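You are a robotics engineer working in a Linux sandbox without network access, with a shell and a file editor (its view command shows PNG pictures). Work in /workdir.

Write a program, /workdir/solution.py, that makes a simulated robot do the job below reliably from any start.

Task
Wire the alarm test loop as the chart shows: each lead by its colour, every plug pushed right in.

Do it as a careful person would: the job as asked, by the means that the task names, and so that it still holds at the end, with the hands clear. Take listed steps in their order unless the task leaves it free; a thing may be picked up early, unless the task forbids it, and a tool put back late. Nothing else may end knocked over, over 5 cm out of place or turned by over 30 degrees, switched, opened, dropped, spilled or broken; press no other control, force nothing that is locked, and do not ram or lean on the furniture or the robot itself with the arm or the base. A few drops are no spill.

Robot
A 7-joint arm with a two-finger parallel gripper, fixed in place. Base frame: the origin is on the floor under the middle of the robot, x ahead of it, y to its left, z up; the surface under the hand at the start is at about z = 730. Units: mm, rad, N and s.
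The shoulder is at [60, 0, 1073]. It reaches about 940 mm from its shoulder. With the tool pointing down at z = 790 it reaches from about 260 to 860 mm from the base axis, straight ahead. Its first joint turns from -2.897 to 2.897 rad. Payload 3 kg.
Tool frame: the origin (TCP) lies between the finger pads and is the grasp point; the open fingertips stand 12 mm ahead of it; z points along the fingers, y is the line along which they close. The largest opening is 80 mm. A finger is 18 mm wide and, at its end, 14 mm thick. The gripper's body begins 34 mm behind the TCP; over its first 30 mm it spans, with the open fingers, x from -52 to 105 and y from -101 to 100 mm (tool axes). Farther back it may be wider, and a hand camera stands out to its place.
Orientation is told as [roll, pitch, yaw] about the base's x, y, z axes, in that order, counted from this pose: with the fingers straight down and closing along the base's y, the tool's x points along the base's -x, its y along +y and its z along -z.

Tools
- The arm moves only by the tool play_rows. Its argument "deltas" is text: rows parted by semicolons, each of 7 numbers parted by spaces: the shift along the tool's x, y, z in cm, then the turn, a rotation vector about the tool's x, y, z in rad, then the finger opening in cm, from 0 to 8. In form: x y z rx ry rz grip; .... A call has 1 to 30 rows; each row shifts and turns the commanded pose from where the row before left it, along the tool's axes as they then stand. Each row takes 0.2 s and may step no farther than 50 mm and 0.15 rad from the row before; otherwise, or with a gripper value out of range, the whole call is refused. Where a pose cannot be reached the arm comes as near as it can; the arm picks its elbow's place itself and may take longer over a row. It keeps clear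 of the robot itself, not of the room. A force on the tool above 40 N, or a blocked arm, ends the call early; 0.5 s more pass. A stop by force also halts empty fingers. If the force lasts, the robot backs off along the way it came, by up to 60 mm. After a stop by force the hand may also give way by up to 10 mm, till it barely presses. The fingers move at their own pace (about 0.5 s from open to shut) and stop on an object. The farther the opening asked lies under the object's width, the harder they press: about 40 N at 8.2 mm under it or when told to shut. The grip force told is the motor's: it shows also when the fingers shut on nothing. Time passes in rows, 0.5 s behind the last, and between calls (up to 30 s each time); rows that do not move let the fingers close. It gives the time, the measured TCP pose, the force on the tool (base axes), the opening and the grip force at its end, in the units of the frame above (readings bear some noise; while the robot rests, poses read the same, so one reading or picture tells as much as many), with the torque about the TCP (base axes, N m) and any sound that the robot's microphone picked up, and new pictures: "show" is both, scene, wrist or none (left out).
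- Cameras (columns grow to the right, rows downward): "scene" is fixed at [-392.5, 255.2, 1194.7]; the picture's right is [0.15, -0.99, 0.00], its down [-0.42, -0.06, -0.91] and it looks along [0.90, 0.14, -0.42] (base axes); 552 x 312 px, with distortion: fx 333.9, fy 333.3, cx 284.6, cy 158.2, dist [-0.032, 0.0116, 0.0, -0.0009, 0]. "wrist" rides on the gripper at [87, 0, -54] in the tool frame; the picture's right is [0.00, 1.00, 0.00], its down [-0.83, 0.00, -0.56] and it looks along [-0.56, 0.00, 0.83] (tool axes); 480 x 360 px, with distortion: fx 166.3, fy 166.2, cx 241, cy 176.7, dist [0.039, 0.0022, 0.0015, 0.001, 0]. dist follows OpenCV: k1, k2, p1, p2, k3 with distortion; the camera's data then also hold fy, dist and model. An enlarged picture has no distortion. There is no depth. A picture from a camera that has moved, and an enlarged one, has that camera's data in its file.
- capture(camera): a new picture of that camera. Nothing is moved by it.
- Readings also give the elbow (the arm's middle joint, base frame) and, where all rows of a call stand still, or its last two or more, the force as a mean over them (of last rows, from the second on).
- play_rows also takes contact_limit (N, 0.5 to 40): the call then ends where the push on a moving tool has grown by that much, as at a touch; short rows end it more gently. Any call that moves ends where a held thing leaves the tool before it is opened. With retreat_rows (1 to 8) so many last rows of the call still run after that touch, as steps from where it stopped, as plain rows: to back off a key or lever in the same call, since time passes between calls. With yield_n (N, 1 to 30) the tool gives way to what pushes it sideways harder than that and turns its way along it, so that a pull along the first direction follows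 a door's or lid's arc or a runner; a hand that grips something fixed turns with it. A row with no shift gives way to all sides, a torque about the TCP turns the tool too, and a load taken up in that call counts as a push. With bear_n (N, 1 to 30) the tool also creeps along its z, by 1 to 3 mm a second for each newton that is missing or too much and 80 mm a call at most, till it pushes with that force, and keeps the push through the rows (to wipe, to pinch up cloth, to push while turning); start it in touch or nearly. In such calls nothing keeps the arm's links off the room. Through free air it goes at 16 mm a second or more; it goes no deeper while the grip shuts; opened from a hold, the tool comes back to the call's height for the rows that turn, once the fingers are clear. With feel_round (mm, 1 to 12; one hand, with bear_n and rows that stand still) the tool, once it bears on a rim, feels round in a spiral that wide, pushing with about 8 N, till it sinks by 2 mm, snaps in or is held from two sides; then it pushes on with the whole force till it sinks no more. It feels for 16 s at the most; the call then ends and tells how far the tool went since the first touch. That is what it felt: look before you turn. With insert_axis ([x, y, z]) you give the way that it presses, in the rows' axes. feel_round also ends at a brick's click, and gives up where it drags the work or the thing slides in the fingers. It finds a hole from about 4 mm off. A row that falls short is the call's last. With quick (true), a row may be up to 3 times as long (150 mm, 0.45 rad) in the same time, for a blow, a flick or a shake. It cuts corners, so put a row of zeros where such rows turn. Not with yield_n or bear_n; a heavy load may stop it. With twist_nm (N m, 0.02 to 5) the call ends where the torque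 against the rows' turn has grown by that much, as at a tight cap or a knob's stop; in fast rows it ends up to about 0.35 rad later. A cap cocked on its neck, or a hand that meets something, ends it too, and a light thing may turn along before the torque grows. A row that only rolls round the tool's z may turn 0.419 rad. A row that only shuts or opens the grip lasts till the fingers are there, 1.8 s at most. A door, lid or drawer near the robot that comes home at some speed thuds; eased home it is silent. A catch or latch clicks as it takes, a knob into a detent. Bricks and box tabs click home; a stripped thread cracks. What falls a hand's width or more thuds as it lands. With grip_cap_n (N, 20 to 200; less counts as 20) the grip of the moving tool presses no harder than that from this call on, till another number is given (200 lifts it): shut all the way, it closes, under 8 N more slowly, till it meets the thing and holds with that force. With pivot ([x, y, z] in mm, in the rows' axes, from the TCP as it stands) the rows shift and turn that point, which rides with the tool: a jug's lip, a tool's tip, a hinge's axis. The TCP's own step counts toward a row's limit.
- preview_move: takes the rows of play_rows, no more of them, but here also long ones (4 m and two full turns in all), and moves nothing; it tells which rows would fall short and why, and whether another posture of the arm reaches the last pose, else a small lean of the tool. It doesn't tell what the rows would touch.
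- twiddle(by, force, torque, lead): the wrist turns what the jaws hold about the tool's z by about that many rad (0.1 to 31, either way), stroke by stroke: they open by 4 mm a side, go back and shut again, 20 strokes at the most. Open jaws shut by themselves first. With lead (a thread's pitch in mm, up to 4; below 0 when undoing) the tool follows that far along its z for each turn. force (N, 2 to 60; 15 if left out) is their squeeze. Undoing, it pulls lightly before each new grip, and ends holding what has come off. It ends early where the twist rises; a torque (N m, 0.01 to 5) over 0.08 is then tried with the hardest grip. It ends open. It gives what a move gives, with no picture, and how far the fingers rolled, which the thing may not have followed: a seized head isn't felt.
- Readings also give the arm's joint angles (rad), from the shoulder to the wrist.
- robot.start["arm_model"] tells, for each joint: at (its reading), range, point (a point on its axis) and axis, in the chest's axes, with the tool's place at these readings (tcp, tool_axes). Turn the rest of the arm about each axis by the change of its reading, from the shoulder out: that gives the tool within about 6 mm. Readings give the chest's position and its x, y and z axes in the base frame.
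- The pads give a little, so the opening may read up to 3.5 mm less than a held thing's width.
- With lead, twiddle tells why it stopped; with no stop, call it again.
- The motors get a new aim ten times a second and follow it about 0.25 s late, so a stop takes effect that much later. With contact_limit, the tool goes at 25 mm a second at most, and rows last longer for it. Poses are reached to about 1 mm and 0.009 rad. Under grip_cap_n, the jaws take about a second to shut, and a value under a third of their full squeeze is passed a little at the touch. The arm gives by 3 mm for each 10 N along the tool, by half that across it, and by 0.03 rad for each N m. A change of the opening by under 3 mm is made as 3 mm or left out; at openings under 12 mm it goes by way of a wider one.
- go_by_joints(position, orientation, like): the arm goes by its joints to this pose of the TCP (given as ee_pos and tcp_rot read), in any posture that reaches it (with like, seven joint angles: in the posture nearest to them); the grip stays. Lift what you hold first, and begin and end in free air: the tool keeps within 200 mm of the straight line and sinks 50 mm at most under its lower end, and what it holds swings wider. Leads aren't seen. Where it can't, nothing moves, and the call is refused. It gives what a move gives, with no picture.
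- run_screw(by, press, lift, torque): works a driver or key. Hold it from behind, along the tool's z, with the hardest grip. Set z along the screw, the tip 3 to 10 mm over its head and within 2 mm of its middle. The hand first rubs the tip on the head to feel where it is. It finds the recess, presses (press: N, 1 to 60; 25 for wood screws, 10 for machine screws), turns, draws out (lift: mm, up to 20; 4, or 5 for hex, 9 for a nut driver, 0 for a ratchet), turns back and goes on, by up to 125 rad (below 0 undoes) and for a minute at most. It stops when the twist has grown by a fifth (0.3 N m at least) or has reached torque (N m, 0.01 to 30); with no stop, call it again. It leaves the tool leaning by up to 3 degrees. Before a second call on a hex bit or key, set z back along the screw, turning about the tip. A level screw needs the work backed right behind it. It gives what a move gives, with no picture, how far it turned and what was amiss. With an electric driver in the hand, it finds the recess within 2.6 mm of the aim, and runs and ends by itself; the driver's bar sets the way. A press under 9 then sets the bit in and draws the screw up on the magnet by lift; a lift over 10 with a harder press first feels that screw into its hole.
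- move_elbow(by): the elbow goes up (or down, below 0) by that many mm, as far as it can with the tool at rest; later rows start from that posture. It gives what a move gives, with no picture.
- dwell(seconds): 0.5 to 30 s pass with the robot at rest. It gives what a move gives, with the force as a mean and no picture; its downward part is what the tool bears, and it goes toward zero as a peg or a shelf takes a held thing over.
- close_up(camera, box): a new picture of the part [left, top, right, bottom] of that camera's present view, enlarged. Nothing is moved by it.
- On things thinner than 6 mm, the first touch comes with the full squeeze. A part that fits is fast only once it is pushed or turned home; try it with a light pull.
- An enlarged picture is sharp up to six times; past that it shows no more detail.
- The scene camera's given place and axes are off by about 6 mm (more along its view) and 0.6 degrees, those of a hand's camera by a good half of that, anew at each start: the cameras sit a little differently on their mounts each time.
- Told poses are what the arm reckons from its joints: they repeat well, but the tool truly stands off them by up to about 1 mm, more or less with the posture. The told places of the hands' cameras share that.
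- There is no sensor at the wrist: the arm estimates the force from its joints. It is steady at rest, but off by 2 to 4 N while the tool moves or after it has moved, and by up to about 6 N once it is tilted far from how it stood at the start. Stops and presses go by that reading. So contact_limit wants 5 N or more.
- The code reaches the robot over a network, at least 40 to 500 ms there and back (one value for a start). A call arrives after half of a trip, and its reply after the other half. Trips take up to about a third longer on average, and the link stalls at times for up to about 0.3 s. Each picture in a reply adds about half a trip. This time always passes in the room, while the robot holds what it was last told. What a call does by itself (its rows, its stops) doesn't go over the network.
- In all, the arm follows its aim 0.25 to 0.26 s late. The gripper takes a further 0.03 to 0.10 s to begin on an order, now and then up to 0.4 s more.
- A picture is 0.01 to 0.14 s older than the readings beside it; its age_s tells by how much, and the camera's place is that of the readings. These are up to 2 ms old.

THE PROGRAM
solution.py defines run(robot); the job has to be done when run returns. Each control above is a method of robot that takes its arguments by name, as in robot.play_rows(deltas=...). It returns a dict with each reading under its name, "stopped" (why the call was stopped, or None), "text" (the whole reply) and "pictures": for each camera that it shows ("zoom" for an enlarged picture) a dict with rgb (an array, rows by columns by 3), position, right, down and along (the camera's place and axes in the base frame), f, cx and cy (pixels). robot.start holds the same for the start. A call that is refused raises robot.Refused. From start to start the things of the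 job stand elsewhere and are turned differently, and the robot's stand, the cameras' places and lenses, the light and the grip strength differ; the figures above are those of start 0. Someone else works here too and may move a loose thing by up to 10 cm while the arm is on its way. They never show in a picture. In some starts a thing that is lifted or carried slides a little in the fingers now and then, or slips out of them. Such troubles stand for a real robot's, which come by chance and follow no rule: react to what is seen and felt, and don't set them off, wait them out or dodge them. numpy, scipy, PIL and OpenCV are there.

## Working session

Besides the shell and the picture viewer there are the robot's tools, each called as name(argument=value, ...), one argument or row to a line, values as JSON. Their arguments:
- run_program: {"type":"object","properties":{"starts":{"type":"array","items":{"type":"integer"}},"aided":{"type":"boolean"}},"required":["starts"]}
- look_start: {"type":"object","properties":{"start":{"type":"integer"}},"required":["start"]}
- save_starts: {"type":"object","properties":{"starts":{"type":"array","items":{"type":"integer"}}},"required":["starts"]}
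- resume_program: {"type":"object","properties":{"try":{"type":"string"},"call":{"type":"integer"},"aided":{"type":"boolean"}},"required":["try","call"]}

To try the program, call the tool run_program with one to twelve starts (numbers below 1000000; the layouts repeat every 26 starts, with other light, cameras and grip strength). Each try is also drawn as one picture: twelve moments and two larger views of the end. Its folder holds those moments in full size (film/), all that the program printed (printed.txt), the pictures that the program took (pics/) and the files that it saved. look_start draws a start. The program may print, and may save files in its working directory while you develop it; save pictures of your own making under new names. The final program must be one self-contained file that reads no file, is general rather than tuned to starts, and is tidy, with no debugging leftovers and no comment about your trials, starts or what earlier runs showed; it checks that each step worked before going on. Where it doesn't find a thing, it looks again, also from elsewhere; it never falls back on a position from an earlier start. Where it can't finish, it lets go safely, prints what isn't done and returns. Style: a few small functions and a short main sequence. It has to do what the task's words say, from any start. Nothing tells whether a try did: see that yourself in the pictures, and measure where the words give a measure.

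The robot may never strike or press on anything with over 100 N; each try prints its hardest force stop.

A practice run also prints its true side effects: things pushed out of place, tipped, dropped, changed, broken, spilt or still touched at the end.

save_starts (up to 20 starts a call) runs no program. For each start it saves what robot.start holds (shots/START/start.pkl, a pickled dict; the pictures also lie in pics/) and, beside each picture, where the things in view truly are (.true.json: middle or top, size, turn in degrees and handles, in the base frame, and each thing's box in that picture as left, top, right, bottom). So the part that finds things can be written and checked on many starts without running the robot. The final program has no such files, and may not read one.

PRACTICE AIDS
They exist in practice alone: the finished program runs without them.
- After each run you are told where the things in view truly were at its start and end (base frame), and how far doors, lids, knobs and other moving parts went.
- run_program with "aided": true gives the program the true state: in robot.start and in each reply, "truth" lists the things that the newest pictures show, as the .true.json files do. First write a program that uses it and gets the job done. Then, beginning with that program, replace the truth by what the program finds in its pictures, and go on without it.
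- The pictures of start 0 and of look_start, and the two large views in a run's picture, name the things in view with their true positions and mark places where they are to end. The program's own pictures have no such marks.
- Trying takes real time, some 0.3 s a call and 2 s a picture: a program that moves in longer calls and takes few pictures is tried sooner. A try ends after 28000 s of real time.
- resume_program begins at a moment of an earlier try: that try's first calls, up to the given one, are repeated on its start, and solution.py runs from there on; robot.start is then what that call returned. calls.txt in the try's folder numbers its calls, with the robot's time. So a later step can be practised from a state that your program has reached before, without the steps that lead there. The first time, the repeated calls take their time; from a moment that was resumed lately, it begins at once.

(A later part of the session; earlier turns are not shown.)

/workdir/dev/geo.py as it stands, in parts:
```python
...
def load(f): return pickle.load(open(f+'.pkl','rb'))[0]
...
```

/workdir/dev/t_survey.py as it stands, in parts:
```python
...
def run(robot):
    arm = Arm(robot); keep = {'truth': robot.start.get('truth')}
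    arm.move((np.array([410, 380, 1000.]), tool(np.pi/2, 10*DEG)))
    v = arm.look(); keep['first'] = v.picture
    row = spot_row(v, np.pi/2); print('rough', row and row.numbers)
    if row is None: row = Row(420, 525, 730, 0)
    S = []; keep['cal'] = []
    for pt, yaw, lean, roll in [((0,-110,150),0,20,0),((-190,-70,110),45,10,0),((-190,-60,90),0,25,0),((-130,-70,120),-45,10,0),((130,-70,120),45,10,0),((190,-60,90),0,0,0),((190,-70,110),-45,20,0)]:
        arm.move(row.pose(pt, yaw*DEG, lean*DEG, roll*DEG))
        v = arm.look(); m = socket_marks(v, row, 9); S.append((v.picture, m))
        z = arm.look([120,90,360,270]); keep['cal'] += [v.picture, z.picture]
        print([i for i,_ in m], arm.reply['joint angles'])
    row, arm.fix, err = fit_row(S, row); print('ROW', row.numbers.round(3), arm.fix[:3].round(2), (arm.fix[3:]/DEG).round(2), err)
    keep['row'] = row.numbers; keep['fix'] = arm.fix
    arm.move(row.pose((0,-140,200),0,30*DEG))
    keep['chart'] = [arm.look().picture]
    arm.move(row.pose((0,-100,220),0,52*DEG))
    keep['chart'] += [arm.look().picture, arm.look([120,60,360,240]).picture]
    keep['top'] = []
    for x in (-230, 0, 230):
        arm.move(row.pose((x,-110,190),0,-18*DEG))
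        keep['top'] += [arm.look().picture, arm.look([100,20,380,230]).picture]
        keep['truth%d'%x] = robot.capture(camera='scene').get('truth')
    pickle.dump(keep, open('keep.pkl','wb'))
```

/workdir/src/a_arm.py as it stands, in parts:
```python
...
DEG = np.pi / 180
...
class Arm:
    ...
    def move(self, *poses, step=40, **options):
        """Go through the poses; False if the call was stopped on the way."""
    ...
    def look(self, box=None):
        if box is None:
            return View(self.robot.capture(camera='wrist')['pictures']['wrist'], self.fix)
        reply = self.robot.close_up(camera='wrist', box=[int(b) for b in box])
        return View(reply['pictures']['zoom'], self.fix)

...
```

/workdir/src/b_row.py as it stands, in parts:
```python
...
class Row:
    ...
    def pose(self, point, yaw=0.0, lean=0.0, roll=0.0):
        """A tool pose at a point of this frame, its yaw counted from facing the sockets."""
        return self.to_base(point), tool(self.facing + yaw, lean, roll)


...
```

run_program(
  starts=[0,5,12],
  aided=true,
)

```text
start 0: the program ran to its end; ended at 34 s after 40 calls; force stops 0; side effects: none; picture: runs/011_start0/film.png
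truly, at the start (base frame, mm): red lead middle [317.0, 433.0, 733.0]; red plug middle [84.0, 392.0, 737.0], turned 100.0 degrees; red plug middle [550.0, 471.0, 737.0], turned 100.0 degrees; yellow lead middle [479.0, 299.0, 733.0]; yellow plug middle [243.0, 290.0, 737.0], turned 92.0 degrees; yellow plug middle [714.0, 310.0, 737.0], turned 92.0 degrees; green lead middle [422.0, 488.0, 733.0]; green plug middle [186.0, 478.0, 737.0], turned 93.0 degrees; green plug middle [658.0, 499.0, 737.0], turned 93.0 degrees; blue lead middle [319.0, 343.0, 733.0]; blue plug middle [83.0, 343.0, 737.0], turned 90.0 degrees; blue plug middle [555.0, 344.0, 737.0], turned 90.0 degrees; orange lead middle [413.0, 411.0, 733.0]; orange plug middle [178.0, 381.0, 737.0], turned 98.0 degrees; orange plug middle [646.0, 443.0, 737.0], turned 98.0 degrees; yellow dust cap middle [-15.0, 370.0, 744.0], turned 0.0 degrees
truly, at the end (base frame, mm): red lead middle [317.0, 433.0, 733.0]; red plug middle [84.0, 392.0, 737.0], turned 100.0 degrees; red plug middle [550.0, 471.0, 737.0], turned 100.0 degrees; yellow lead middle [479.0, 299.0, 733.0]; yellow plug middle [243.0, 290.0, 737.0], turned 92.0 degrees; yellow plug middle [714.0, 310.0, 737.0], turned 92.0 degrees; green lead middle [422.0, 488.0, 733.0]; green plug middle [186.0, 478.0, 737.0], turned 93.0 degrees; green plug middle [658.0, 499.0, 737.0], turned 93.0 degrees; blue lead middle [319.0, 343.0, 733.0]; blue plug middle [83.0, 343.0, 737.0], turned 90.0 degrees; blue plug middle [555.0, 344.0, 737.0], turned 90.0 degrees; orange lead middle [413.0, 411.0, 733.0]; orange plug middle [178.0, 381.0, 737.0], turned 98.0 degrees; orange plug middle [646.0, 443.0, 737.0], turned 98.0 degrees; brown fuse middle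 [1015.0, 400.0, 740.0], turned 0.0 degrees
rough [4.17100000e+02 5.21700000e+02 7.30000000e+02 4.23726278e-03]
[0, 1, 2, 3, 4, 5, 6, 7, 8, 9] [1.367, 0.291, -0.494, 2.334, 0.949, 0.436, -1.513]
[0, 1, 2, 3] [1.595, 0.257, -0.356, 2.471, 0.62, 0.426, -1.674]
[0, 1, 2, 3, 4, 5] [1.463, 0.347, -0.106, 2.391, 1.778, 0.126, -1.955]
[1, 2, 3, 4, 5] [1.984, 0.37, -0.777, 2.454, 0.614, 0.318, -0.106]
[4, 5, 6, 7, 8] [1.04, 0.688, -0.374, 1.709, 0.546, 0.874, -1.995]
[5, 7, 8] [1.134, 0.935, -0.562, 1.45, 0.569, 0.923, -1.169]
[6, 7, 8, 9] [1.241, 0.81, -0.583, 1.754, 0.941, 0.469, -0.714]
ROW [ 4.11094e+02  5.20292e+02  7.28929e+02 -2.00000e-03] [ 1.18 -2.06 -2.  ] [-0.07  0.21  0.33] 0.5651996869322344

start 5: the program ran to its end; ended at 30 s after 40 calls; force stops 0; side effects: none; picture: runs/011_start5/film.png
truly, at the start (base frame, mm): red lead middle [315.0, 516.0, 733.0]; red plug middle [79.0, 516.0, 737.0], turned 89.0 degrees; red plug middle [551.0, 513.0, 737.0], turned 90.0 degrees; yellow lead middle [499.0, 344.0, 733.0]; yellow plug middle [263.0, 351.0, 737.0], turned 89.0 degrees; yellow plug middle [735.0, 340.0, 737.0], turned 89.0 degrees; green lead middle [465.0, 396.0, 733.0]; green plug middle [229.0, 397.0, 737.0], turned 90.0 degrees; green plug middle [701.0, 397.0, 737.0], turned 90.0 degrees; blue lead middle [355.0, 433.0, 733.0]; blue plug middle [119.0, 434.0, 737.0], turned 90.0 degrees; blue plug middle [591.0, 434.0, 737.0], turned 90.0 degrees; orange lead middle [432.0, 540.0, 733.0]; orange plug middle [198.0, 559.0, 737.0], turned 80.0 degrees; orange plug middle [668.0, 548.0, 737.0], turned 93.0 degrees
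truly, at the end (base frame, mm): red lead middle [315.0, 516.0, 733.0]; red plug middle [79.0, 516.0, 737.0], turned 89.0 degrees; red plug middle [551.0, 513.0, 737.0], turned 90.0 degrees; yellow lead middle [499.0, 344.0, 733.0]; yellow plug middle [735.0, 340.0, 737.0], turned 89.0 degrees; green lead middle [465.0, 396.0, 733.0]; green plug middle [229.0, 397.0, 737.0], turned 90.0 degrees; green plug middle [701.0, 397.0, 737.0], turned 90.0 degrees; blue lead middle [355.0, 433.0, 733.0]; blue plug middle [119.0, 434.0, 737.0], turned 90.0 degrees; blue plug middle [591.0, 434.0, 737.0], turned 90.0 degrees; orange lead middle [432.0, 540.0, 733.0]; orange plug middle [198.0, 559.0, 737.0], turned 80.0 degrees; orange plug middle [668.0, 548.0, 737.0], turned 93.0 degrees; brown fuse middle [1015.0, 450.0, 740.0], turned 0.0 degrees; blue zone module middle [1015.0, 530.0, 750.0], turned 0.0 degrees
rough [ 4.07300000e+02  5.71700000e+02  7.30000000e+02 -8.43861825e-03]
[0, 1, 2, 3, 4, 5, 6, 7, 8, 9] [0.661, 0.323, 0.271, 2.293, 0.449, 0.283, -1.072]
[0, 1, 2, 3] [0.915, 0.344, 0.325, 2.354, 0.124, 0.386, -1.243]
[0, 1, 2, 3, 4, 5] [0.82, 0.468, 0.511, 2.457, 0.538, -0.171, -0.867]
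[1, 2, 3, 4, 5] [1.831, 0.414, -0.604, 2.321, 0.436, 0.349, 0.108]
[4, 5, 6, 7, 8] [0.883, 0.717, -0.124, 1.609, 0.346, 0.848, -1.798]
[5, 7, 8, 9] [1.014, 0.958, -0.353, 1.307, 0.354, 0.942, -0.969]
[6, 7, 8, 9] [1.141, 0.808, -0.419, 1.676, 0.668, 0.424, -0.456]
ROW [ 4.10428e+02  5.69285e+02  7.29534e+02 -1.00000e-03] [-1.8  -1.57 -1.63] [ 0.1  -0.07 -0.25] 0.4179511666119481

start 12: the program ran to its end; ended at 47 s after 40 calls; force stops 0; side effects: none; picture: runs/011_start12/film.png
truly, at the start (base frame, mm): red lead middle [354.0, 399.0, 734.0]; red plug middle [119.0, 379.0, 737.0], turned 94.0 degrees; red plug middle [590.0, 410.0, 737.0], turned 93.0 degrees; yellow lead middle [518.0, 348.0, 735.0]; yellow plug middle [318.0, 464.0, 737.0], turned 61.0 degrees; yellow plug middle [731.0, 335.0, 737.0], turned 116.0 degrees; green lead middle [546.0, 489.0, 733.0]; green plug middle [311.0, 485.0, 737.0], turned 88.0 degrees; green plug middle [782.0, 500.0, 737.0], turned 92.0 degrees; blue lead middle [360.0, 305.0, 733.0]; blue plug middle [125.0, 288.0, 737.0], turned 94.0 degrees; blue plug middle [593.0, 339.0, 737.0], turned 103.0 degrees; orange lead middle [459.0, 421.0, 733.0]; orange plug middle [228.0, 374.0, 737.0], turned 99.0 degrees; orange plug middle [690.0, 472.0, 737.0], turned 102.0 degrees
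truly, at the end (base frame, mm): red lead middle [354.0, 399.0, 734.0]; red plug middle [119.0, 379.0, 737.0], turned 94.0 degrees; red plug middle [590.0, 410.0, 737.0], turned 93.0 degrees; yellow lead middle [518.0, 348.0, 735.0]; yellow plug middle [318.0, 464.0, 737.0], turned 61.0 degrees; yellow plug middle [731.0, 335.0, 737.0], turned 116.0 degrees; green lead middle [546.0, 489.0, 733.0]; green plug middle [311.0, 485.0, 737.0], turned 88.0 degrees; green plug middle [782.0, 500.0, 737.0], turned 92.0 degrees; blue lead middle [360.0, 305.0, 733.0]; blue plug middle [125.0, 288.0, 737.0], turned 94.0 degrees; blue plug middle [593.0, 339.0, 737.0], turned 103.0 degrees; orange lead middle [459.0, 421.0, 733.0]; orange plug middle [228.0, 374.0, 737.0], turned 99.0 degrees; orange plug middle [690.0, 472.0, 737.0], turned 102.0 degrees; brown fuse middle [1065.0, 400.0, 740.0], turned 0.0 degrees
rough [ 4.64000000e+02  5.17300000e+02  7.30000000e+02 -6.77955715e-03]
[0, 1, 2, 3, 4, 5, 6, 7, 8, 9] [0.658, 0.314, 0.133, 2.271, 0.597, 0.368, -1.321]
[0, 1, 2, 3] [0.89, 0.276, 0.218, 2.435, 0.271, 0.398, -1.503]
[0, 1, 2, 3, 4, 5] [0.454, 0.499, 0.798, 2.449, 1.105, -0.187, -1.581]
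[1, 2, 3, 4, 5] [1.688, 0.358, -0.59, 2.403, 0.459, 0.302, -0.066]
[4, 5, 6, 7, 8] [0.81, 0.74, -0.176, 1.567, 0.379, 0.892, -1.916]
[4, 5, 7, 8] [0.925, 0.993, -0.393, 1.255, 0.396, 0.97, -1.098]
[6, 7, 8, 9] [1.031, 0.838, -0.435, 1.621, 0.735, 0.476, -0.609]
ROW [ 4.60402e+02  5.18644e+02  7.28375e+02 -3.00000e-03] [ 0.32 -3.26  0.64] [-0.36  0.37 -0.22] 0.4303303427328734
```

```bash
cd /workdir; python3 - <<'EOF'
import pickle,cv2,numpy as np
k=pickle.load(open('runs/011_start12/keep.pkl','rb'))
L=[p['rgb'] for p in k['chart']+k['top']]
L=[np.pad(i,((0,360-i.shape[0]),(0,480-i.shape[1]),(0,0))) for i in L]
cv2.imwrite('dev/m.png',np.vstack([np.hstack(L[i:i+3]) for i in (0,3,6)])[...,::-1])
EOF
cat runs/011_start12/calls.txt | grep play | tr '\n' ';'
```

```text
1 3.3 s play_rows;3 5.8 s play_rows;6 9.1 s play_rows;9 12.3 s play_rows;12 15.3 s play_rows;15 20.4 s play_rows;18 24.4 s play_rows;21 27.7 s play_rows;24 30.9 s play_rows;26 32.9 s play_rows;29 36.8 s play_rows;33 41.2 s play_rows;37 45.0 s play_rows;
```

View /workdir/dev/m.png

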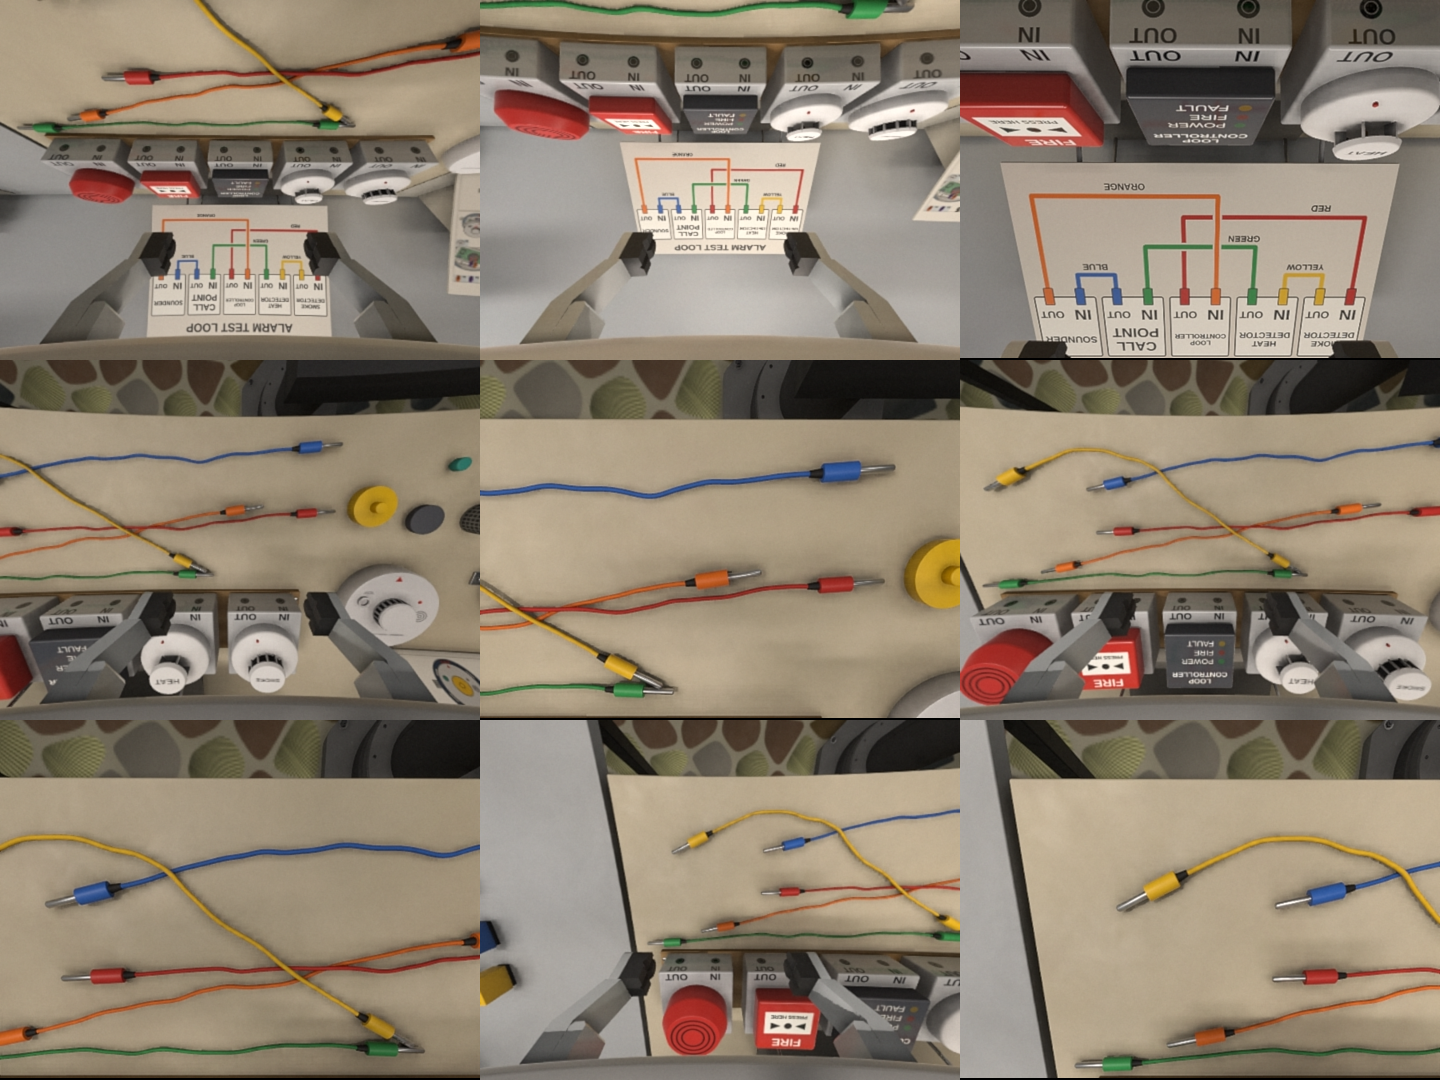

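```bash
cd /workdir; python3 - <<'EOF'
s=open('dev/t_survey.py').read()
s=s.replace("        print([i for i,_ in m], arm.reply['joint angles'])\n","")
s=s.replace("; print('rough', row and row.numbers)","; print('rough', row and row.numbers.round(2).tolist())").replace("row.numbers.round(3),","row.numbers.round(3).tolist(),")
s=s.replace("""    arm.move(row.pose((0,-140,200),0,30*DEG))
    keep['chart'] = [arm.look().picture]
    arm.move(row.pose((0,-100,220),0,52*DEG))
    keep['chart'] += [arm.look().picture, arm.look([120,60,360,240]).picture]
""","""    arm.move(row.pose((0,-70,260),0,45*DEG))
    keep['chart'] = [arm.look([90,20,390,245]).picture]
""").replace("for x in (-230, 0, 230)","for x in (-240, -20, 200)").replace("(x,-110,190),0,-18*DEG","(x,-95,200),0,-12*DEG").replace("[arm.look().picture, arm.look([100,20,380,230]).picture]","[arm.look([90,5,390,230]).picture]").replace("        keep['truth%d'%x] = robot.capture(camera='scene').get('truth')\n","")
open('dev/t_survey.py','w').write(s)
EOF
cat src/a_arm.py src/b_row.py dev/t_survey.py > solution.py
```

```text
(no output)
```

run_program(
  starts=[1,2,3,4,6,7,8,9,10,11,13,14],
)

```text
start 1: the program ran to its end; ended at 33 s after 31 calls; force stops 0; side effects: none; picture: runs/012_start1/film.png
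truly, at the start (base frame, mm): red lead middle [457.0, 486.0, 733.0]; red plug middle [221.0, 488.0, 737.0], turned 92.0 degrees; red plug middle [693.0, 481.0, 737.0], turned 91.0 degrees; yellow lead middle [516.0, 305.0, 733.0]; yellow plug middle [280.0, 294.0, 737.0], turned 93.0 degrees; yellow plug middle [752.0, 318.0, 737.0], turned 93.0 degrees; green lead middle [379.0, 466.0, 733.0]; green plug middle [143.0, 478.0, 737.0], turned 88.0 degrees; green plug middle [614.0, 464.0, 737.0], turned 88.0 degrees; blue lead middle [395.0, 390.0, 733.0]; blue plug middle [159.0, 395.0, 737.0], turned 89.0 degrees; blue plug middle [631.0, 387.0, 737.0], turned 89.0 degrees; orange lead middle [517.0, 418.0, 733.0]; orange plug middle [281.0, 429.0, 737.0], turned 87.0 degrees; orange plug middle [753.0, 408.0, 737.0], turned 87.0 degrees; yellow dust cap middle [35.0, 370.0, 744.0], turned 0.0 degrees
truly, at the end (base frame, mm): red lead middle [457.0, 486.0, 733.0]; red plug middle [221.0, 488.0, 737.0], turned 92.0 degrees; red plug middle [693.0, 481.0, 737.0], turned 91.0 degrees; yellow lead middle [516.0, 305.0, 733.0]; yellow plug middle [752.0, 318.0, 737.0], turned 93.0 degrees; green lead middle [379.0, 466.0, 733.0]; green plug middle [143.0, 478.0, 737.0], turned 88.0 degrees; green plug middle [614.0, 464.0, 737.0], turned 88.0 degrees; blue lead middle [395.0, 390.0, 733.0]; blue plug middle [631.0, 387.0, 737.0], turned 89.0 degrees; orange lead middle [517.0, 418.0, 733.0]; orange plug middle [281.0, 429.0, 737.0], turned 87.0 degrees; orange plug middle [753.0, 408.0, 737.0], turned 87.0 degrees; blue zone module middle [1065.0, 480.0, 750.0], turned 0.0 degrees; brown fuse middle [1065.0, 400.0, 740.0], turned 0.0 degrees
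rough [458.8, 522.2, 730.0, 0.0]
ROW [459.533, 519.967, 731.576, 0.0] [ 0.01 -2.27  2.48] [-0.26 -0.21 -0.07] 0.534549463173709

start 2: the program ran to its end; ended at 31 s after 31 calls; force stops 0; side effects: none; picture: runs/012_start2/film.png
truly, at the start (base frame, mm): red lead middle [489.0, 495.0, 733.0]; red plug middle [253.0, 500.0, 737.0], turned 88.0 degrees; red plug middle [725.0, 487.0, 737.0], turned 88.0 degrees; yellow lead middle [480.0, 301.0, 733.0]; yellow plug middle [244.0, 296.0, 737.0], turned 92.0 degrees; yellow plug middle [716.0, 308.0, 737.0], turned 92.0 degrees; green lead middle [500.0, 387.0, 733.0]; green plug middle [264.0, 377.0, 737.0], turned 93.0 degrees; green plug middle [736.0, 399.0, 737.0], turned 93.0 degrees; blue lead middle [268.0, 453.0, 733.0]; blue plug middle [34.0, 427.0, 737.0], turned 96.0 degrees; blue plug middle [503.0, 475.0, 737.0], turned 93.0 degrees; orange lead middle [403.0, 453.0, 733.0]; orange plug middle [168.0, 431.0, 737.0], turned 96.0 degrees; orange plug middle [638.0, 479.0, 737.0], turned 96.0 degrees
truly, at the end (base frame, mm): red lead middle [489.0, 495.0, 733.0]; red plug middle [253.0, 500.0, 737.0], turned 88.0 degrees; red plug middle [725.0, 487.0, 737.0], turned 88.0 degrees; yellow lead middle [480.0, 301.0, 733.0]; yellow plug middle [244.0, 296.0, 737.0], turned 92.0 degrees; yellow plug middle [716.0, 308.0, 737.0], turned 92.0 degrees; green lead middle [500.0, 387.0, 733.0]; green plug middle [264.0, 377.0, 737.0], turned 93.0 degrees; green plug middle [736.0, 399.0, 737.0], turned 93.0 degrees; blue lead middle [268.0, 453.0, 733.0]; blue plug middle [34.0, 427.0, 737.0], turned 96.0 degrees; blue plug middle [503.0, 475.0, 737.0], turned 93.0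 degrees; orange lead middle [403.0, 453.0, 733.0]; orange plug middle [168.0, 431.0, 737.0], turned 96.0 degrees; orange plug middle [638.0, 479.0, 737.0], turned 96.0 degrees; yellow dust cap middle [-15.0, 370.0, 744.0], turned 0.0 degrees
rough [410.65, 522.29, 730.0, -0.0]
ROW [410.422, 520.197, 728.343, 0.001] [-2.35 -4.26 -0.72] [-0.2   0.31 -0.21] 0.4121313946688434

start 3: the program ran to its end; ended at 34 s after 31 calls; force stops 0; side effects: none; picture: runs/012_start3/film.png
truly, at the start (base frame, mm): red lead middle [359.0, 435.0, 733.0]; red plug middle [125.0, 469.0, 737.0], turned 82.0 degrees; red plug middle [592.0, 399.0, 737.0], turned 81.0 degrees; yellow lead middle [391.0, 340.0, 733.0]; yellow plug middle [160.0, 382.0, 737.0], turned 85.0 degrees; yellow plug middle [621.0, 296.0, 737.0], turned 82.0 degrees; green lead middle [518.0, 350.0, 733.0]; green plug middle [283.0, 378.0, 737.0], turned 83.0 degrees; green plug middle [752.0, 324.0, 737.0], turned 85.0 degrees; blue lead middle [406.0, 368.0, 735.0]; blue plug middle [179.0, 339.0, 737.0], turned 85.0 degrees; blue plug middle [597.0, 490.0, 737.0], turned 137.0 degrees; orange lead middle [444.0, 469.0, 733.0]; orange plug middle [210.0, 505.0, 737.0], turned 82.0 degrees; orange plug middle [677.0, 436.0, 737.0], turned 82.0 degrees
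truly, at the end (base frame, mm): red lead middle [359.0, 435.0, 733.0]; red plug middle [125.0, 469.0, 737.0], turned 82.0 degrees; red plug middle [592.0, 399.0, 737.0], turned 81.0 degrees; yellow lead middle [391.0, 340.0, 733.0]; yellow plug middle [160.0, 382.0, 737.0], turned 85.0 degrees; yellow plug middle [621.0, 296.0, 737.0], turned 82.0 degrees; green lead middle [518.0, 350.0, 733.0]; green plug middle [283.0, 378.0, 737.0], turned 83.0 degrees; green plug middle [752.0, 324.0, 737.0], turned 85.0 degrees; blue lead middle [406.0, 368.0, 735.0]; blue plug middle [179.0, 339.0, 737.0], turned 85.0 degrees; blue plug middle [597.0, 490.0, 737.0], turned 137.0 degrees; orange lead middle [444.0, 469.0, 733.0]; orange plug middle [210.0, 505.0, 737.0], turned 82.0 degrees; orange plug middle [677.0, 436.0, 737.0], turned 82.0 degrees; blue zone module middle [1065.0, 480.0, 750.0], turned 0.0 degrees
rough [459.9, 513.8, 730.0, -0.0]
ROW [460.099, 519.49, 729.494, 0.0] [-3.1   0.53  7.6 ] [-0.42  0.32 -0.15] 0.3487536075537857

start 4: the program ran to its end; ended at 30 s after 31 calls; force stops 0; side effects: none; picture: runs/012_start4/film.png
truly, at the start (base frame, mm): red lead middle [409.0, 401.0, 733.0]; red plug middle [173.0, 389.0, 737.0], turned 93.0 degrees; red plug middle [645.0, 411.0, 737.0], turned 93.0 degrees; yellow lead middle [551.0, 290.0, 733.0]; yellow plug middle [315.0, 299.0, 737.0], turned 87.0 degrees; yellow plug middle [787.0, 284.0, 737.0], turned 88.0 degrees; green lead middle [526.0, 362.0, 733.0]; green plug middle [290.0, 358.0, 737.0], turned 91.0 degrees; green plug middle [762.0, 368.0, 737.0], turned 91.0 degrees; blue lead middle [448.0, 301.0, 733.0]; blue plug middle [213.0, 278.0, 737.0],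 turned 96.0 degrees; blue plug middle [683.0, 326.0, 737.0], turned 96.0 degrees; orange lead middle [443.0, 474.0, 733.0]; orange plug middle [207.0, 469.0, 737.0], turned 91.0 degrees; orange plug middle [679.0, 481.0, 737.0], turned 91.0 degrees
truly, at the end (base frame, mm): red lead middle [409.0, 401.0, 733.0]; red plug middle [645.0, 411.0, 737.0], turned 93.0 degrees; yellow lead middle [551.0, 290.0, 733.0]; yellow plug middle [787.0, 284.0, 737.0], turned 88.0 degrees; green lead middle [526.0, 362.0, 733.0]; green plug middle [762.0, 368.0, 737.0], turned 91.0 degrees; blue lead middle [448.0, 301.0, 733.0]; blue plug middle [683.0, 326.0, 737.0], turned 96.0 degrees; orange lead middle [443.0, 474.0, 733.0]; orange plug middle [679.0, 481.0, 737.0], turned 91.0 degrees; blue zone module middle [1065.0, 480.0, 750.0], turned 0.0 degrees; brown fuse middle [1065.0, 400.0, 740.0], turned 0.0 degrees
rough [460.5, 521.3, 730.0, -0.0]
ROW [460.682, 521.035, 728.894, -0.001] [-0.59 -2.13  6.75] [-0.13 -0.09 -0.12] 0.45662191755257786

start 6: the program ran to its end; ended at 34 s after 31 calls; force stops 0; side effects: none; picture: runs/012_start6/film.png
truly, at the start (base frame, mm): red lead middle [349.0, 424.0, 734.0]; red plug middle [115.0, 452.0, 737.0], turned 83.0 degrees; red plug middle [583.0, 395.0, 737.0], turned 86.0 degrees; yellow lead middle [463.0, 315.0, 733.0]; yellow plug middle [228.0, 300.0, 737.0], turned 95.0 degrees; yellow plug middle [698.0, 337.0, 737.0], turned 94.0 degrees; green lead middle [443.0, 428.0, 733.0]; green plug middle [214.0, 485.0, 737.0], turned 76.0 degrees; green plug middle [674.0, 389.0, 737.0], turned 81.0 degrees; blue lead middle [355.0, 324.0, 734.0]; blue plug middle [120.0, 336.0,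 737.0], turned 87.0 degrees; blue plug middle [589.0, 295.0, 737.0], turned 80.0 degrees; orange lead middle [459.0, 418.0, 734.0]; orange plug middle [224.0, 431.0, 737.0], turned 91.0 degrees; orange plug middle [688.0, 447.0, 737.0], turned 106.0 degrees; yellow dust cap middle [-15.0, 370.0, 744.0], turned 0.0 degrees
truly, at the end (base frame, mm): red lead middle [349.0, 424.0, 734.0]; red plug middle [583.0, 395.0, 737.0], turned 86.0 degrees; yellow lead middle [463.0, 315.0, 733.0]; yellow plug middle [228.0, 300.0, 737.0], turned 95.0 degrees; yellow plug middle [698.0, 337.0, 737.0], turned 94.0 degrees; green lead middle [443.0, 428.0, 733.0]; green plug middle [214.0, 485.0, 737.0], turned 76.0 degrees; green plug middle [674.0, 389.0, 737.0], turned 81.0 degrees; blue lead middle [355.0, 324.0, 734.0]; blue plug middle [589.0, 295.0, 737.0], turned 80.0 degrees; orange lead middle [459.0, 418.0, 734.0]; orange plug middle [224.0, 431.0, 737.0], turned 91.0 degrees; orange plug middle [688.0, 447.0, 737.0], turned 106.0 degrees; blue zone module middle [1015.0, 480.0, 750.0], turned 0.0 degrees
rough [413.11, 518.7, 730.0, 0.0]
ROW [409.323, 519.386, 729.88, 0.002] [ 1.14 -0.36  8.47] [-0.04  0.24  0.03] 0.24714980944699466

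start 7: the program ran to its end; ended at 39 s after 31 calls; force stops 0; side effects: none; picture: runs/012_start7/film.png
truly, at the start (base frame, mm): red lead middle [269.0, 472.0, 733.0]; red plug middle [33.0, 470.0, 737.0], turned 91.0 degrees; red plug middle [505.0, 474.0, 737.0], turned 90.0 degrees; yellow lead middle [441.0, 307.0, 733.0]; yellow plug middle [205.0, 310.0, 737.0], turned 90.0 degrees; yellow plug middle [677.0, 306.0, 737.0], turned 90.0 degrees; green lead middle [319.0, 386.0, 733.0]; green plug middle [83.0, 392.0, 737.0], turned 89.0 degrees; green plug middle [555.0, 382.0, 737.0], turned 89.0 degrees; blue lead middle [309.0, 336.0, 733.0]; blue plug middle [73.0, 336.0, 737.0], turned 90.0 degrees; blue plug middle [545.0, 337.0, 737.0], turned 90.0 degrees; orange lead middle [382.0, 494.0, 733.0]; orange plug middle [147.0, 496.0, 737.0], turned 93.0 degrees; orange plug middle [618.0, 498.0, 737.0], turned 93.0 degrees
truly, at the end (base frame, mm): red lead middle [269.0, 472.0, 733.0]; red plug middle [33.0, 470.0, 737.0], turned 91.0 degrees; red plug middle [505.0, 474.0, 737.0], turned 90.0 degrees; yellow lead middle [441.0, 307.0, 733.0]; yellow plug middle [205.0, 310.0, 737.0], turned 90.0 degrees; yellow plug middle [677.0, 306.0, 737.0], turned 90.0 degrees; green lead middle [319.0, 386.0, 733.0]; green plug middle [83.0, 392.0, 737.0], turned 89.0 degrees; green plug middle [555.0, 382.0, 737.0], turned 89.0 degrees; blue lead middle [309.0, 336.0, 733.0]; blue plug middle [73.0, 336.0, 737.0], turned 90.0 degrees; blue plug middle [545.0, 337.0, 737.0], turned 90.0 degrees; orange lead middle [382.0, 494.0, 733.0]; orange plug middle [147.0, 496.0, 737.0], turned 93.0 degrees; orange plug middle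 [618.0, 498.0, 737.0], turned 93.0 degrees
rough [360.23, 523.41, 730.0, -0.0]
ROW [360.256, 518.669, 729.222, -0.002] [-0.55 -3.12 -0.  ] [ 0.06  0.11 -0.11] 0.30234039770711973

start 8: the program ran to its end; ended at 40 s after 31 calls; force stops 0; side effects: none; picture: runs/012_start8/film.png
truly, at the start (base frame, mm): red lead middle [345.0, 452.0, 733.0]; red plug middle [113.0, 408.0, 737.0], turned 101.0 degrees; red plug middle [577.0, 495.0, 737.0], turned 101.0 degrees; yellow lead middle [504.0, 294.0, 733.0]; yellow plug middle [268.0, 309.0, 737.0], turned 86.0 degrees; yellow plug middle [740.0, 280.0, 737.0], turned 86.0 degrees; green lead middle [483.0, 352.0, 733.0]; green plug middle [249.0, 383.0, 737.0], turned 83.0 degrees; green plug middle [717.0, 323.0, 737.0], turned 83.0 degrees; blue lead middle [342.0, 325.0, 733.0]; blue plug middle [106.0, 323.0, 737.0], turned 91.0 degrees; blue plug middle [578.0, 327.0, 737.0], turned 90.0 degrees; orange lead middle [492.0, 457.0, 733.0]; orange plug middle [262.0, 508.0, 737.0], turned 78.0 degrees; orange plug middle [723.0, 409.0, 737.0], turned 78.0 degrees
truly, at the end (base frame, mm): red lead middle [345.0, 452.0, 733.0]; red plug middle [113.0, 408.0, 737.0], turned 101.0 degrees; red plug middle [577.0, 495.0, 737.0], turned 101.0 degrees; yellow lead middle [504.0, 294.0, 733.0]; yellow plug middle [268.0, 309.0, 737.0], turned 86.0 degrees; yellow plug middle [740.0, 280.0, 737.0], turned 86.0 degrees; green lead middle [483.0, 352.0, 733.0]; green plug middle [249.0, 383.0, 737.0], turned 83.0 degrees; green plug middle [717.0, 323.0, 737.0], turned 83.0 degrees; blue lead middle [342.0, 325.0, 733.0]; blue plug middle [106.0, 323.0, 737.0], turned 91.0 degrees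; blue plug middle [578.0, 327.0, 737.0], turned 90.0 degrees; orange lead middle [492.0, 457.0, 733.0]; orange plug middle [262.0, 508.0, 737.0], turned 78.0 degrees; orange plug middle [723.0, 409.0, 737.0], turned 78.0 degrees; blue zone module middle [1015.0, 480.0, 750.0], turned 0.0 degrees
rough [406.9, 522.1, 730.0, -0.0]
ROW [411.06, 519.336, 728.837, -0.002] [-4.71 -5.21 -0.98] [-0.4   0.11 -0.24] 0.42348658066961875

start 9: the program ran to its end; ended at 31 s after 31 calls; force stops 0; side effects: none; picture: runs/012_start9/film.png
truly, at the start (base frame, mm): red lead middle [387.0, 448.0, 733.0]; red plug middle [151.0, 432.0, 737.0], turned 94.0 degrees; red plug middle [622.0, 461.0, 737.0], turned 94.0 degrees; yellow lead middle [428.0, 274.0, 733.0]; yellow plug middle [192.0, 275.0, 737.0], turned 90.0 degrees; yellow plug middle [664.0, 274.0, 737.0], turned 90.0 degrees; green lead middle [548.0, 374.0, 733.0]; green plug middle [312.0, 382.0, 737.0], turned 88.0 degrees; green plug middle [784.0, 367.0, 737.0], turned 88.0 degrees; blue lead middle [446.0, 395.0, 733.0]; blue plug middle [210.0, 386.0, 737.0], turned 92.0 degrees; blue plug middle [682.0, 406.0, 737.0], turned 92.0 degrees; orange lead middle [506.0, 481.0, 733.0]; orange plug middle [270.0, 474.0, 737.0], turned 92.0 degrees; orange plug middle [742.0, 490.0, 737.0], turned 92.0 degrees; yellow dust cap middle [35.0, 370.0, 744.0], turned 0.0 degrees
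truly, at the end (base frame, mm): red lead middle [387.0, 448.0, 733.0]; red plug middle [151.0, 432.0, 737.0], turned 94.0 degrees; red plug middle [622.0, 461.0, 737.0], turned 94.0 degrees; yellow lead middle [428.0, 274.0, 733.0]; yellow plug middle [192.0, 275.0, 737.0], turned 90.0 degrees; yellow plug middle [664.0, 274.0, 737.0], turned 90.0 degrees; green lead middle [548.0, 374.0, 733.0]; green plug middle [312.0, 382.0, 737.0], turned 88.0 degrees; green plug middle [784.0, 367.0, 737.0], turned 88.0 degrees; blue lead middle [446.0, 395.0, 733.0]; blue plug middle [210.0, 386.0, 737.0], turned 92.0 degrees; blue plug middle [682.0, 406.0, 737.0], turned 92.0 degrees; orange lead middle [506.0, 481.0, 733.0]; orange plug middle [270.0, 474.0, 737.0], turned 92.0 degrees; orange plug middle [742.0, 490.0, 737.0], turned 92.0 degrees; blue zone module middle [1065.0, 480.0, 750.0], turned 0.0 degrees
rough [461.3, 522.2, 730.0, 0.0]
ROW [460.955, 519.197, 729.09, -0.002] [-1.54 -0.74 -0.71] [ 0.38  0.01 -0.  ] 0.3414463360163269

start 10: the program ran to its end; ended at 30 s after 31 calls; force stops 0; side effects: none; picture: runs/012_start10/film.png
truly, at the start (base frame, mm): red lead middle [388.0, 432.0, 734.0]; red plug middle [620.0, 397.0, 737.0], turned 85.0 degrees; yellow lead middle [541.0, 292.0, 733.0]; yellow plug middle [306.0, 283.0, 737.0], turned 92.0 degrees; yellow plug middle [777.0, 303.0, 737.0], turned 92.0 degrees; green lead middle [540.0, 375.0, 733.0]; green plug middle [304.0, 372.0, 737.0], turned 91.0 degrees; green plug middle [776.0, 380.0, 737.0], turned 91.0 degrees; blue lead middle [352.0, 308.0, 733.0]; blue plug middle [117.0, 285.0, 737.0], turned 96.0 degrees; blue plug middle [587.0, 333.0, 737.0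], turned 96.0 degrees; orange lead middle [486.0, 427.0, 733.0]; orange plug middle [250.0, 428.0, 737.0], turned 87.0 degrees; orange plug middle [722.0, 431.0, 737.0], turned 90.0 degrees
truly, at the end (base frame, mm): red lead middle [388.0, 432.0, 734.0]; red plug middle [620.0, 397.0, 737.0], turned 85.0 degrees; yellow lead middle [541.0, 292.0, 733.0]; yellow plug middle [306.0, 283.0, 737.0], turned 92.0 degrees; yellow plug middle [777.0, 303.0, 737.0], turned 92.0 degrees; green lead middle [540.0, 375.0, 733.0]; green plug middle [304.0, 372.0, 737.0], turned 91.0 degrees; green plug middle [776.0, 380.0, 737.0], turned 91.0 degrees; blue lead middle [352.0, 308.0, 733.0]; blue plug middle [587.0, 333.0, 737.0], turned 96.0 degrees; orange lead middle [486.0, 427.0, 733.0]; orange plug middle [250.0, 428.0, 737.0], turned 87.0 degrees; orange plug middle [722.0, 431.0, 737.0], turned 90.0 degrees; blue zone module middle [1065.0, 480.0, 750.0], turned 0.0 degrees; brown fuse middle [1065.0, 400.0, 740.0], turned 0.0 degrees
rough [460.31, 518.09, 730.0, -0.0]
ROW [458.886, 519.616, 729.903, 0.0] [-0.54  0.32 -5.67] [-0.26  0.28  0.04] 0.44744490385075153

start 11: the program ran to its end; ended at 39 s after 31 calls; force stops 0; side effects: none; picture: runs/012_start11/film.png
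truly, at the start (base frame, mm): red lead middle [370.0, 414.0, 734.0]; red plug middle [137.0, 395.0, 737.0], turned 91.0 degrees; red plug middle [587.0, 492.0, 737.0], turned 124.0 degrees; yellow lead middle [519.0, 295.0, 733.0]; yellow plug middle [284.0, 307.0, 737.0], turned 87.0 degrees; yellow plug middle [755.0, 285.0, 737.0], turned 87.0 degrees; green lead middle [520.0, 352.0, 733.0]; green plug middle [284.0, 371.0, 737.0], turned 85.0 degrees; green plug middle [755.0, 334.0, 737.0], turned 85.0 degrees; blue lead middle [402.0, 321.0, 733.0]; blue plug middle [167.0, 313.0, 737.0], turned 92.0 degrees; blue plug middle [638.0, 331.0, 737.0], turned 92.0 degrees; orange lead middle [510.0, 416.0, 733.0]; orange plug middle [274.0, 430.0, 737.0], turned 86.0 degrees; orange plug middle [745.0, 398.0, 737.0], turned 87.0 degrees; yellow dust cap middle [35.0, 370.0, 744.0], turned 0.0 degrees
truly, at the end (base frame, mm): red lead middle [370.0, 414.0, 734.0]; red plug middle [137.0, 395.0, 737.0], turned 91.0 degrees; red plug middle [587.0, 492.0, 737.0], turned 124.0 degrees; yellow lead middle [519.0, 295.0, 733.0]; yellow plug middle [284.0, 307.0, 737.0], turned 87.0 degrees; yellow plug middle [755.0, 285.0, 737.0], turned 87.0 degrees; green lead middle [520.0, 352.0, 733.0]; green plug middle [284.0, 371.0, 737.0], turned 85.0 degrees; green plug middle [755.0, 334.0, 737.0], turned 85.0 degrees; blue lead middle [402.0, 321.0, 733.0]; blue plug middle [167.0, 313.0, 737.0], turned 92.0 degrees; blue plug middle [638.0, 331.0, 737.0], turned 92.0 degrees; orange lead middle [510.0, 416.0, 733.0]; orange plug middle [274.0, 430.0, 737.0], turned 86.0 degrees; orange plug middle [745.0, 398.0, 737.0], turned 87.0 degrees; blue zone module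 middle [1065.0, 480.0, 750.0], turned 0.0 degrees
rough [462.0, 516.2, 730.0, 0.01]
ROW [459.71, 520.065, 729.614, -0.0] [ 1.21  0.43 10.  ] [-0.36 -0.16  0.37] 0.33303648490778

start 13: the program ran to its end; ended at 33 s after 31 calls; force stops 0; side effects: none; picture: runs/012_start13/film.png
truly, at the start (base frame, mm): red lead middle [380.0, 436.0, 733.0]; red plug middle [145.0, 455.0, 737.0], turned 85.0 degrees; red plug middle [615.0, 416.0, 737.0], turned 85.0 degrees; yellow lead middle [553.0, 298.0, 733.0]; yellow plug middle [318.0, 281.0, 737.0], turned 99.0 degrees; yellow plug middle [789.0, 302.0, 737.0], turned 91.0 degrees; green lead middle [503.0, 490.0, 733.0]; green plug middle [267.0, 491.0, 737.0], turned 90.0 degrees; green plug middle [739.0, 491.0, 737.0], turned 90.0 degrees; blue lead middle [468.0, 311.0, 733.0]; blue plug middle [233.0, 296.0, 737.0], turned 97.0 degrees; blue plug middle [704.0, 327.0, 737.0], turned 94.0 degrees; orange lead middle [510.0, 410.0, 733.0]; orange plug middle [276.0, 436.0, 737.0], turned 84.0 degrees; orange plug middle [745.0, 386.0, 737.0], turned 84.0 degrees; alarm cover middle [-15.0, 540.0, 752.0], turned 0.0 degrees
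truly, at the end (base frame, mm): red lead middle [380.0, 436.0, 733.0]; red plug middle [145.0, 455.0, 737.0], turned 85.0 degrees; red plug middle [615.0, 416.0, 737.0], turned 85.0 degrees; yellow lead middle [553.0, 298.0, 733.0]; yellow plug middle [318.0, 281.0, 737.0], turned 99.0 degrees; yellow plug middle [789.0, 302.0, 737.0], turned 91.0 degrees; green lead middle [503.0, 490.0, 733.0]; green plug middle [267.0, 491.0, 737.0], turned 90.0 degrees; green plug middle [739.0, 491.0, 737.0], turned 90.0 degrees; blue lead middle [468.0, 311.0, 733.0]; blue plug middle [704.0, 327.0, 737.0], turned 94.0 degrees; orange lead middle [510.0, 410.0, 733.0]; orange plug middle [276.0, 436.0, 737.0], turned 84.0 degrees; orange plug middle [745.0, 386.0, 737.0], turned 84.0 degrees; blue zone module middle [1065.0, 480.0, 750.0], turned 0.0 degrees; brown fuse middle [1065.0, 400.0, 740.0], turned 0.0 degrees
rough [462.8, 519.1, 730.0, 0.01]
ROW [460.012, 519.145, 729.088, -0.0] [ 0.25 -2.73 -3.35] [-0.39  0.19  0.39] 0.3364759349187164

start 14: the program ran to its end; ended at 31 s after 31 calls; force stops 0; side effects: none; picture: runs/012_start14/film.png
truly, at the start (base frame, mm): red lead middle [356.0, 452.0, 733.0]; red plug middle [588.0, 486.0, 737.0], turned 91.0 degrees; yellow lead middle [483.0, 289.0, 733.0]; yellow plug middle [247.0, 280.0, 737.0], turned 93.0 degrees; yellow plug middle [718.0, 301.0, 737.0], turned 93.0 degrees; green lead middle [500.0, 373.0, 733.0]; green plug middle [264.0, 367.0, 737.0], turned 92.0 degrees; green plug middle [736.0, 381.0, 737.0], turned 92.0 degrees; blue lead middle [394.0, 308.0, 733.0]; blue plug middle [629.0, 321.0, 737.0], turned 93.0 degrees; orange lead middle [447.0, 460.0,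 734.0]; orange plug middle [667.0, 473.0, 737.0], turned 117.0 degrees
truly, at the end (base frame, mm): red lead middle [356.0, 452.0, 733.0]; red plug middle [588.0, 486.0, 737.0], turned 91.0 degrees; yellow lead middle [483.0, 289.0, 733.0]; yellow plug middle [718.0, 301.0, 737.0], turned 93.0 degrees; green lead middle [500.0, 373.0, 733.0]; green plug middle [736.0, 381.0, 737.0], turned 92.0 degrees; blue lead middle [394.0, 308.0, 733.0]; blue plug middle [629.0, 321.0, 737.0], turned 93.0 degrees; orange lead middle [447.0, 460.0, 734.0]; orange plug middle [667.0, 473.0, 737.0], turned 117.0 degrees; blue zone module middle [1065.0, 480.0, 750.0], turned 0.0 degrees
rough [456.36, 514.9, 730.0, 0.0]
ROW [461.494, 518.876, 729.958, -0.002] [-4.65  1.7   0.43] [-0.21 -0.13  0.03] 0.5888057833354312
```

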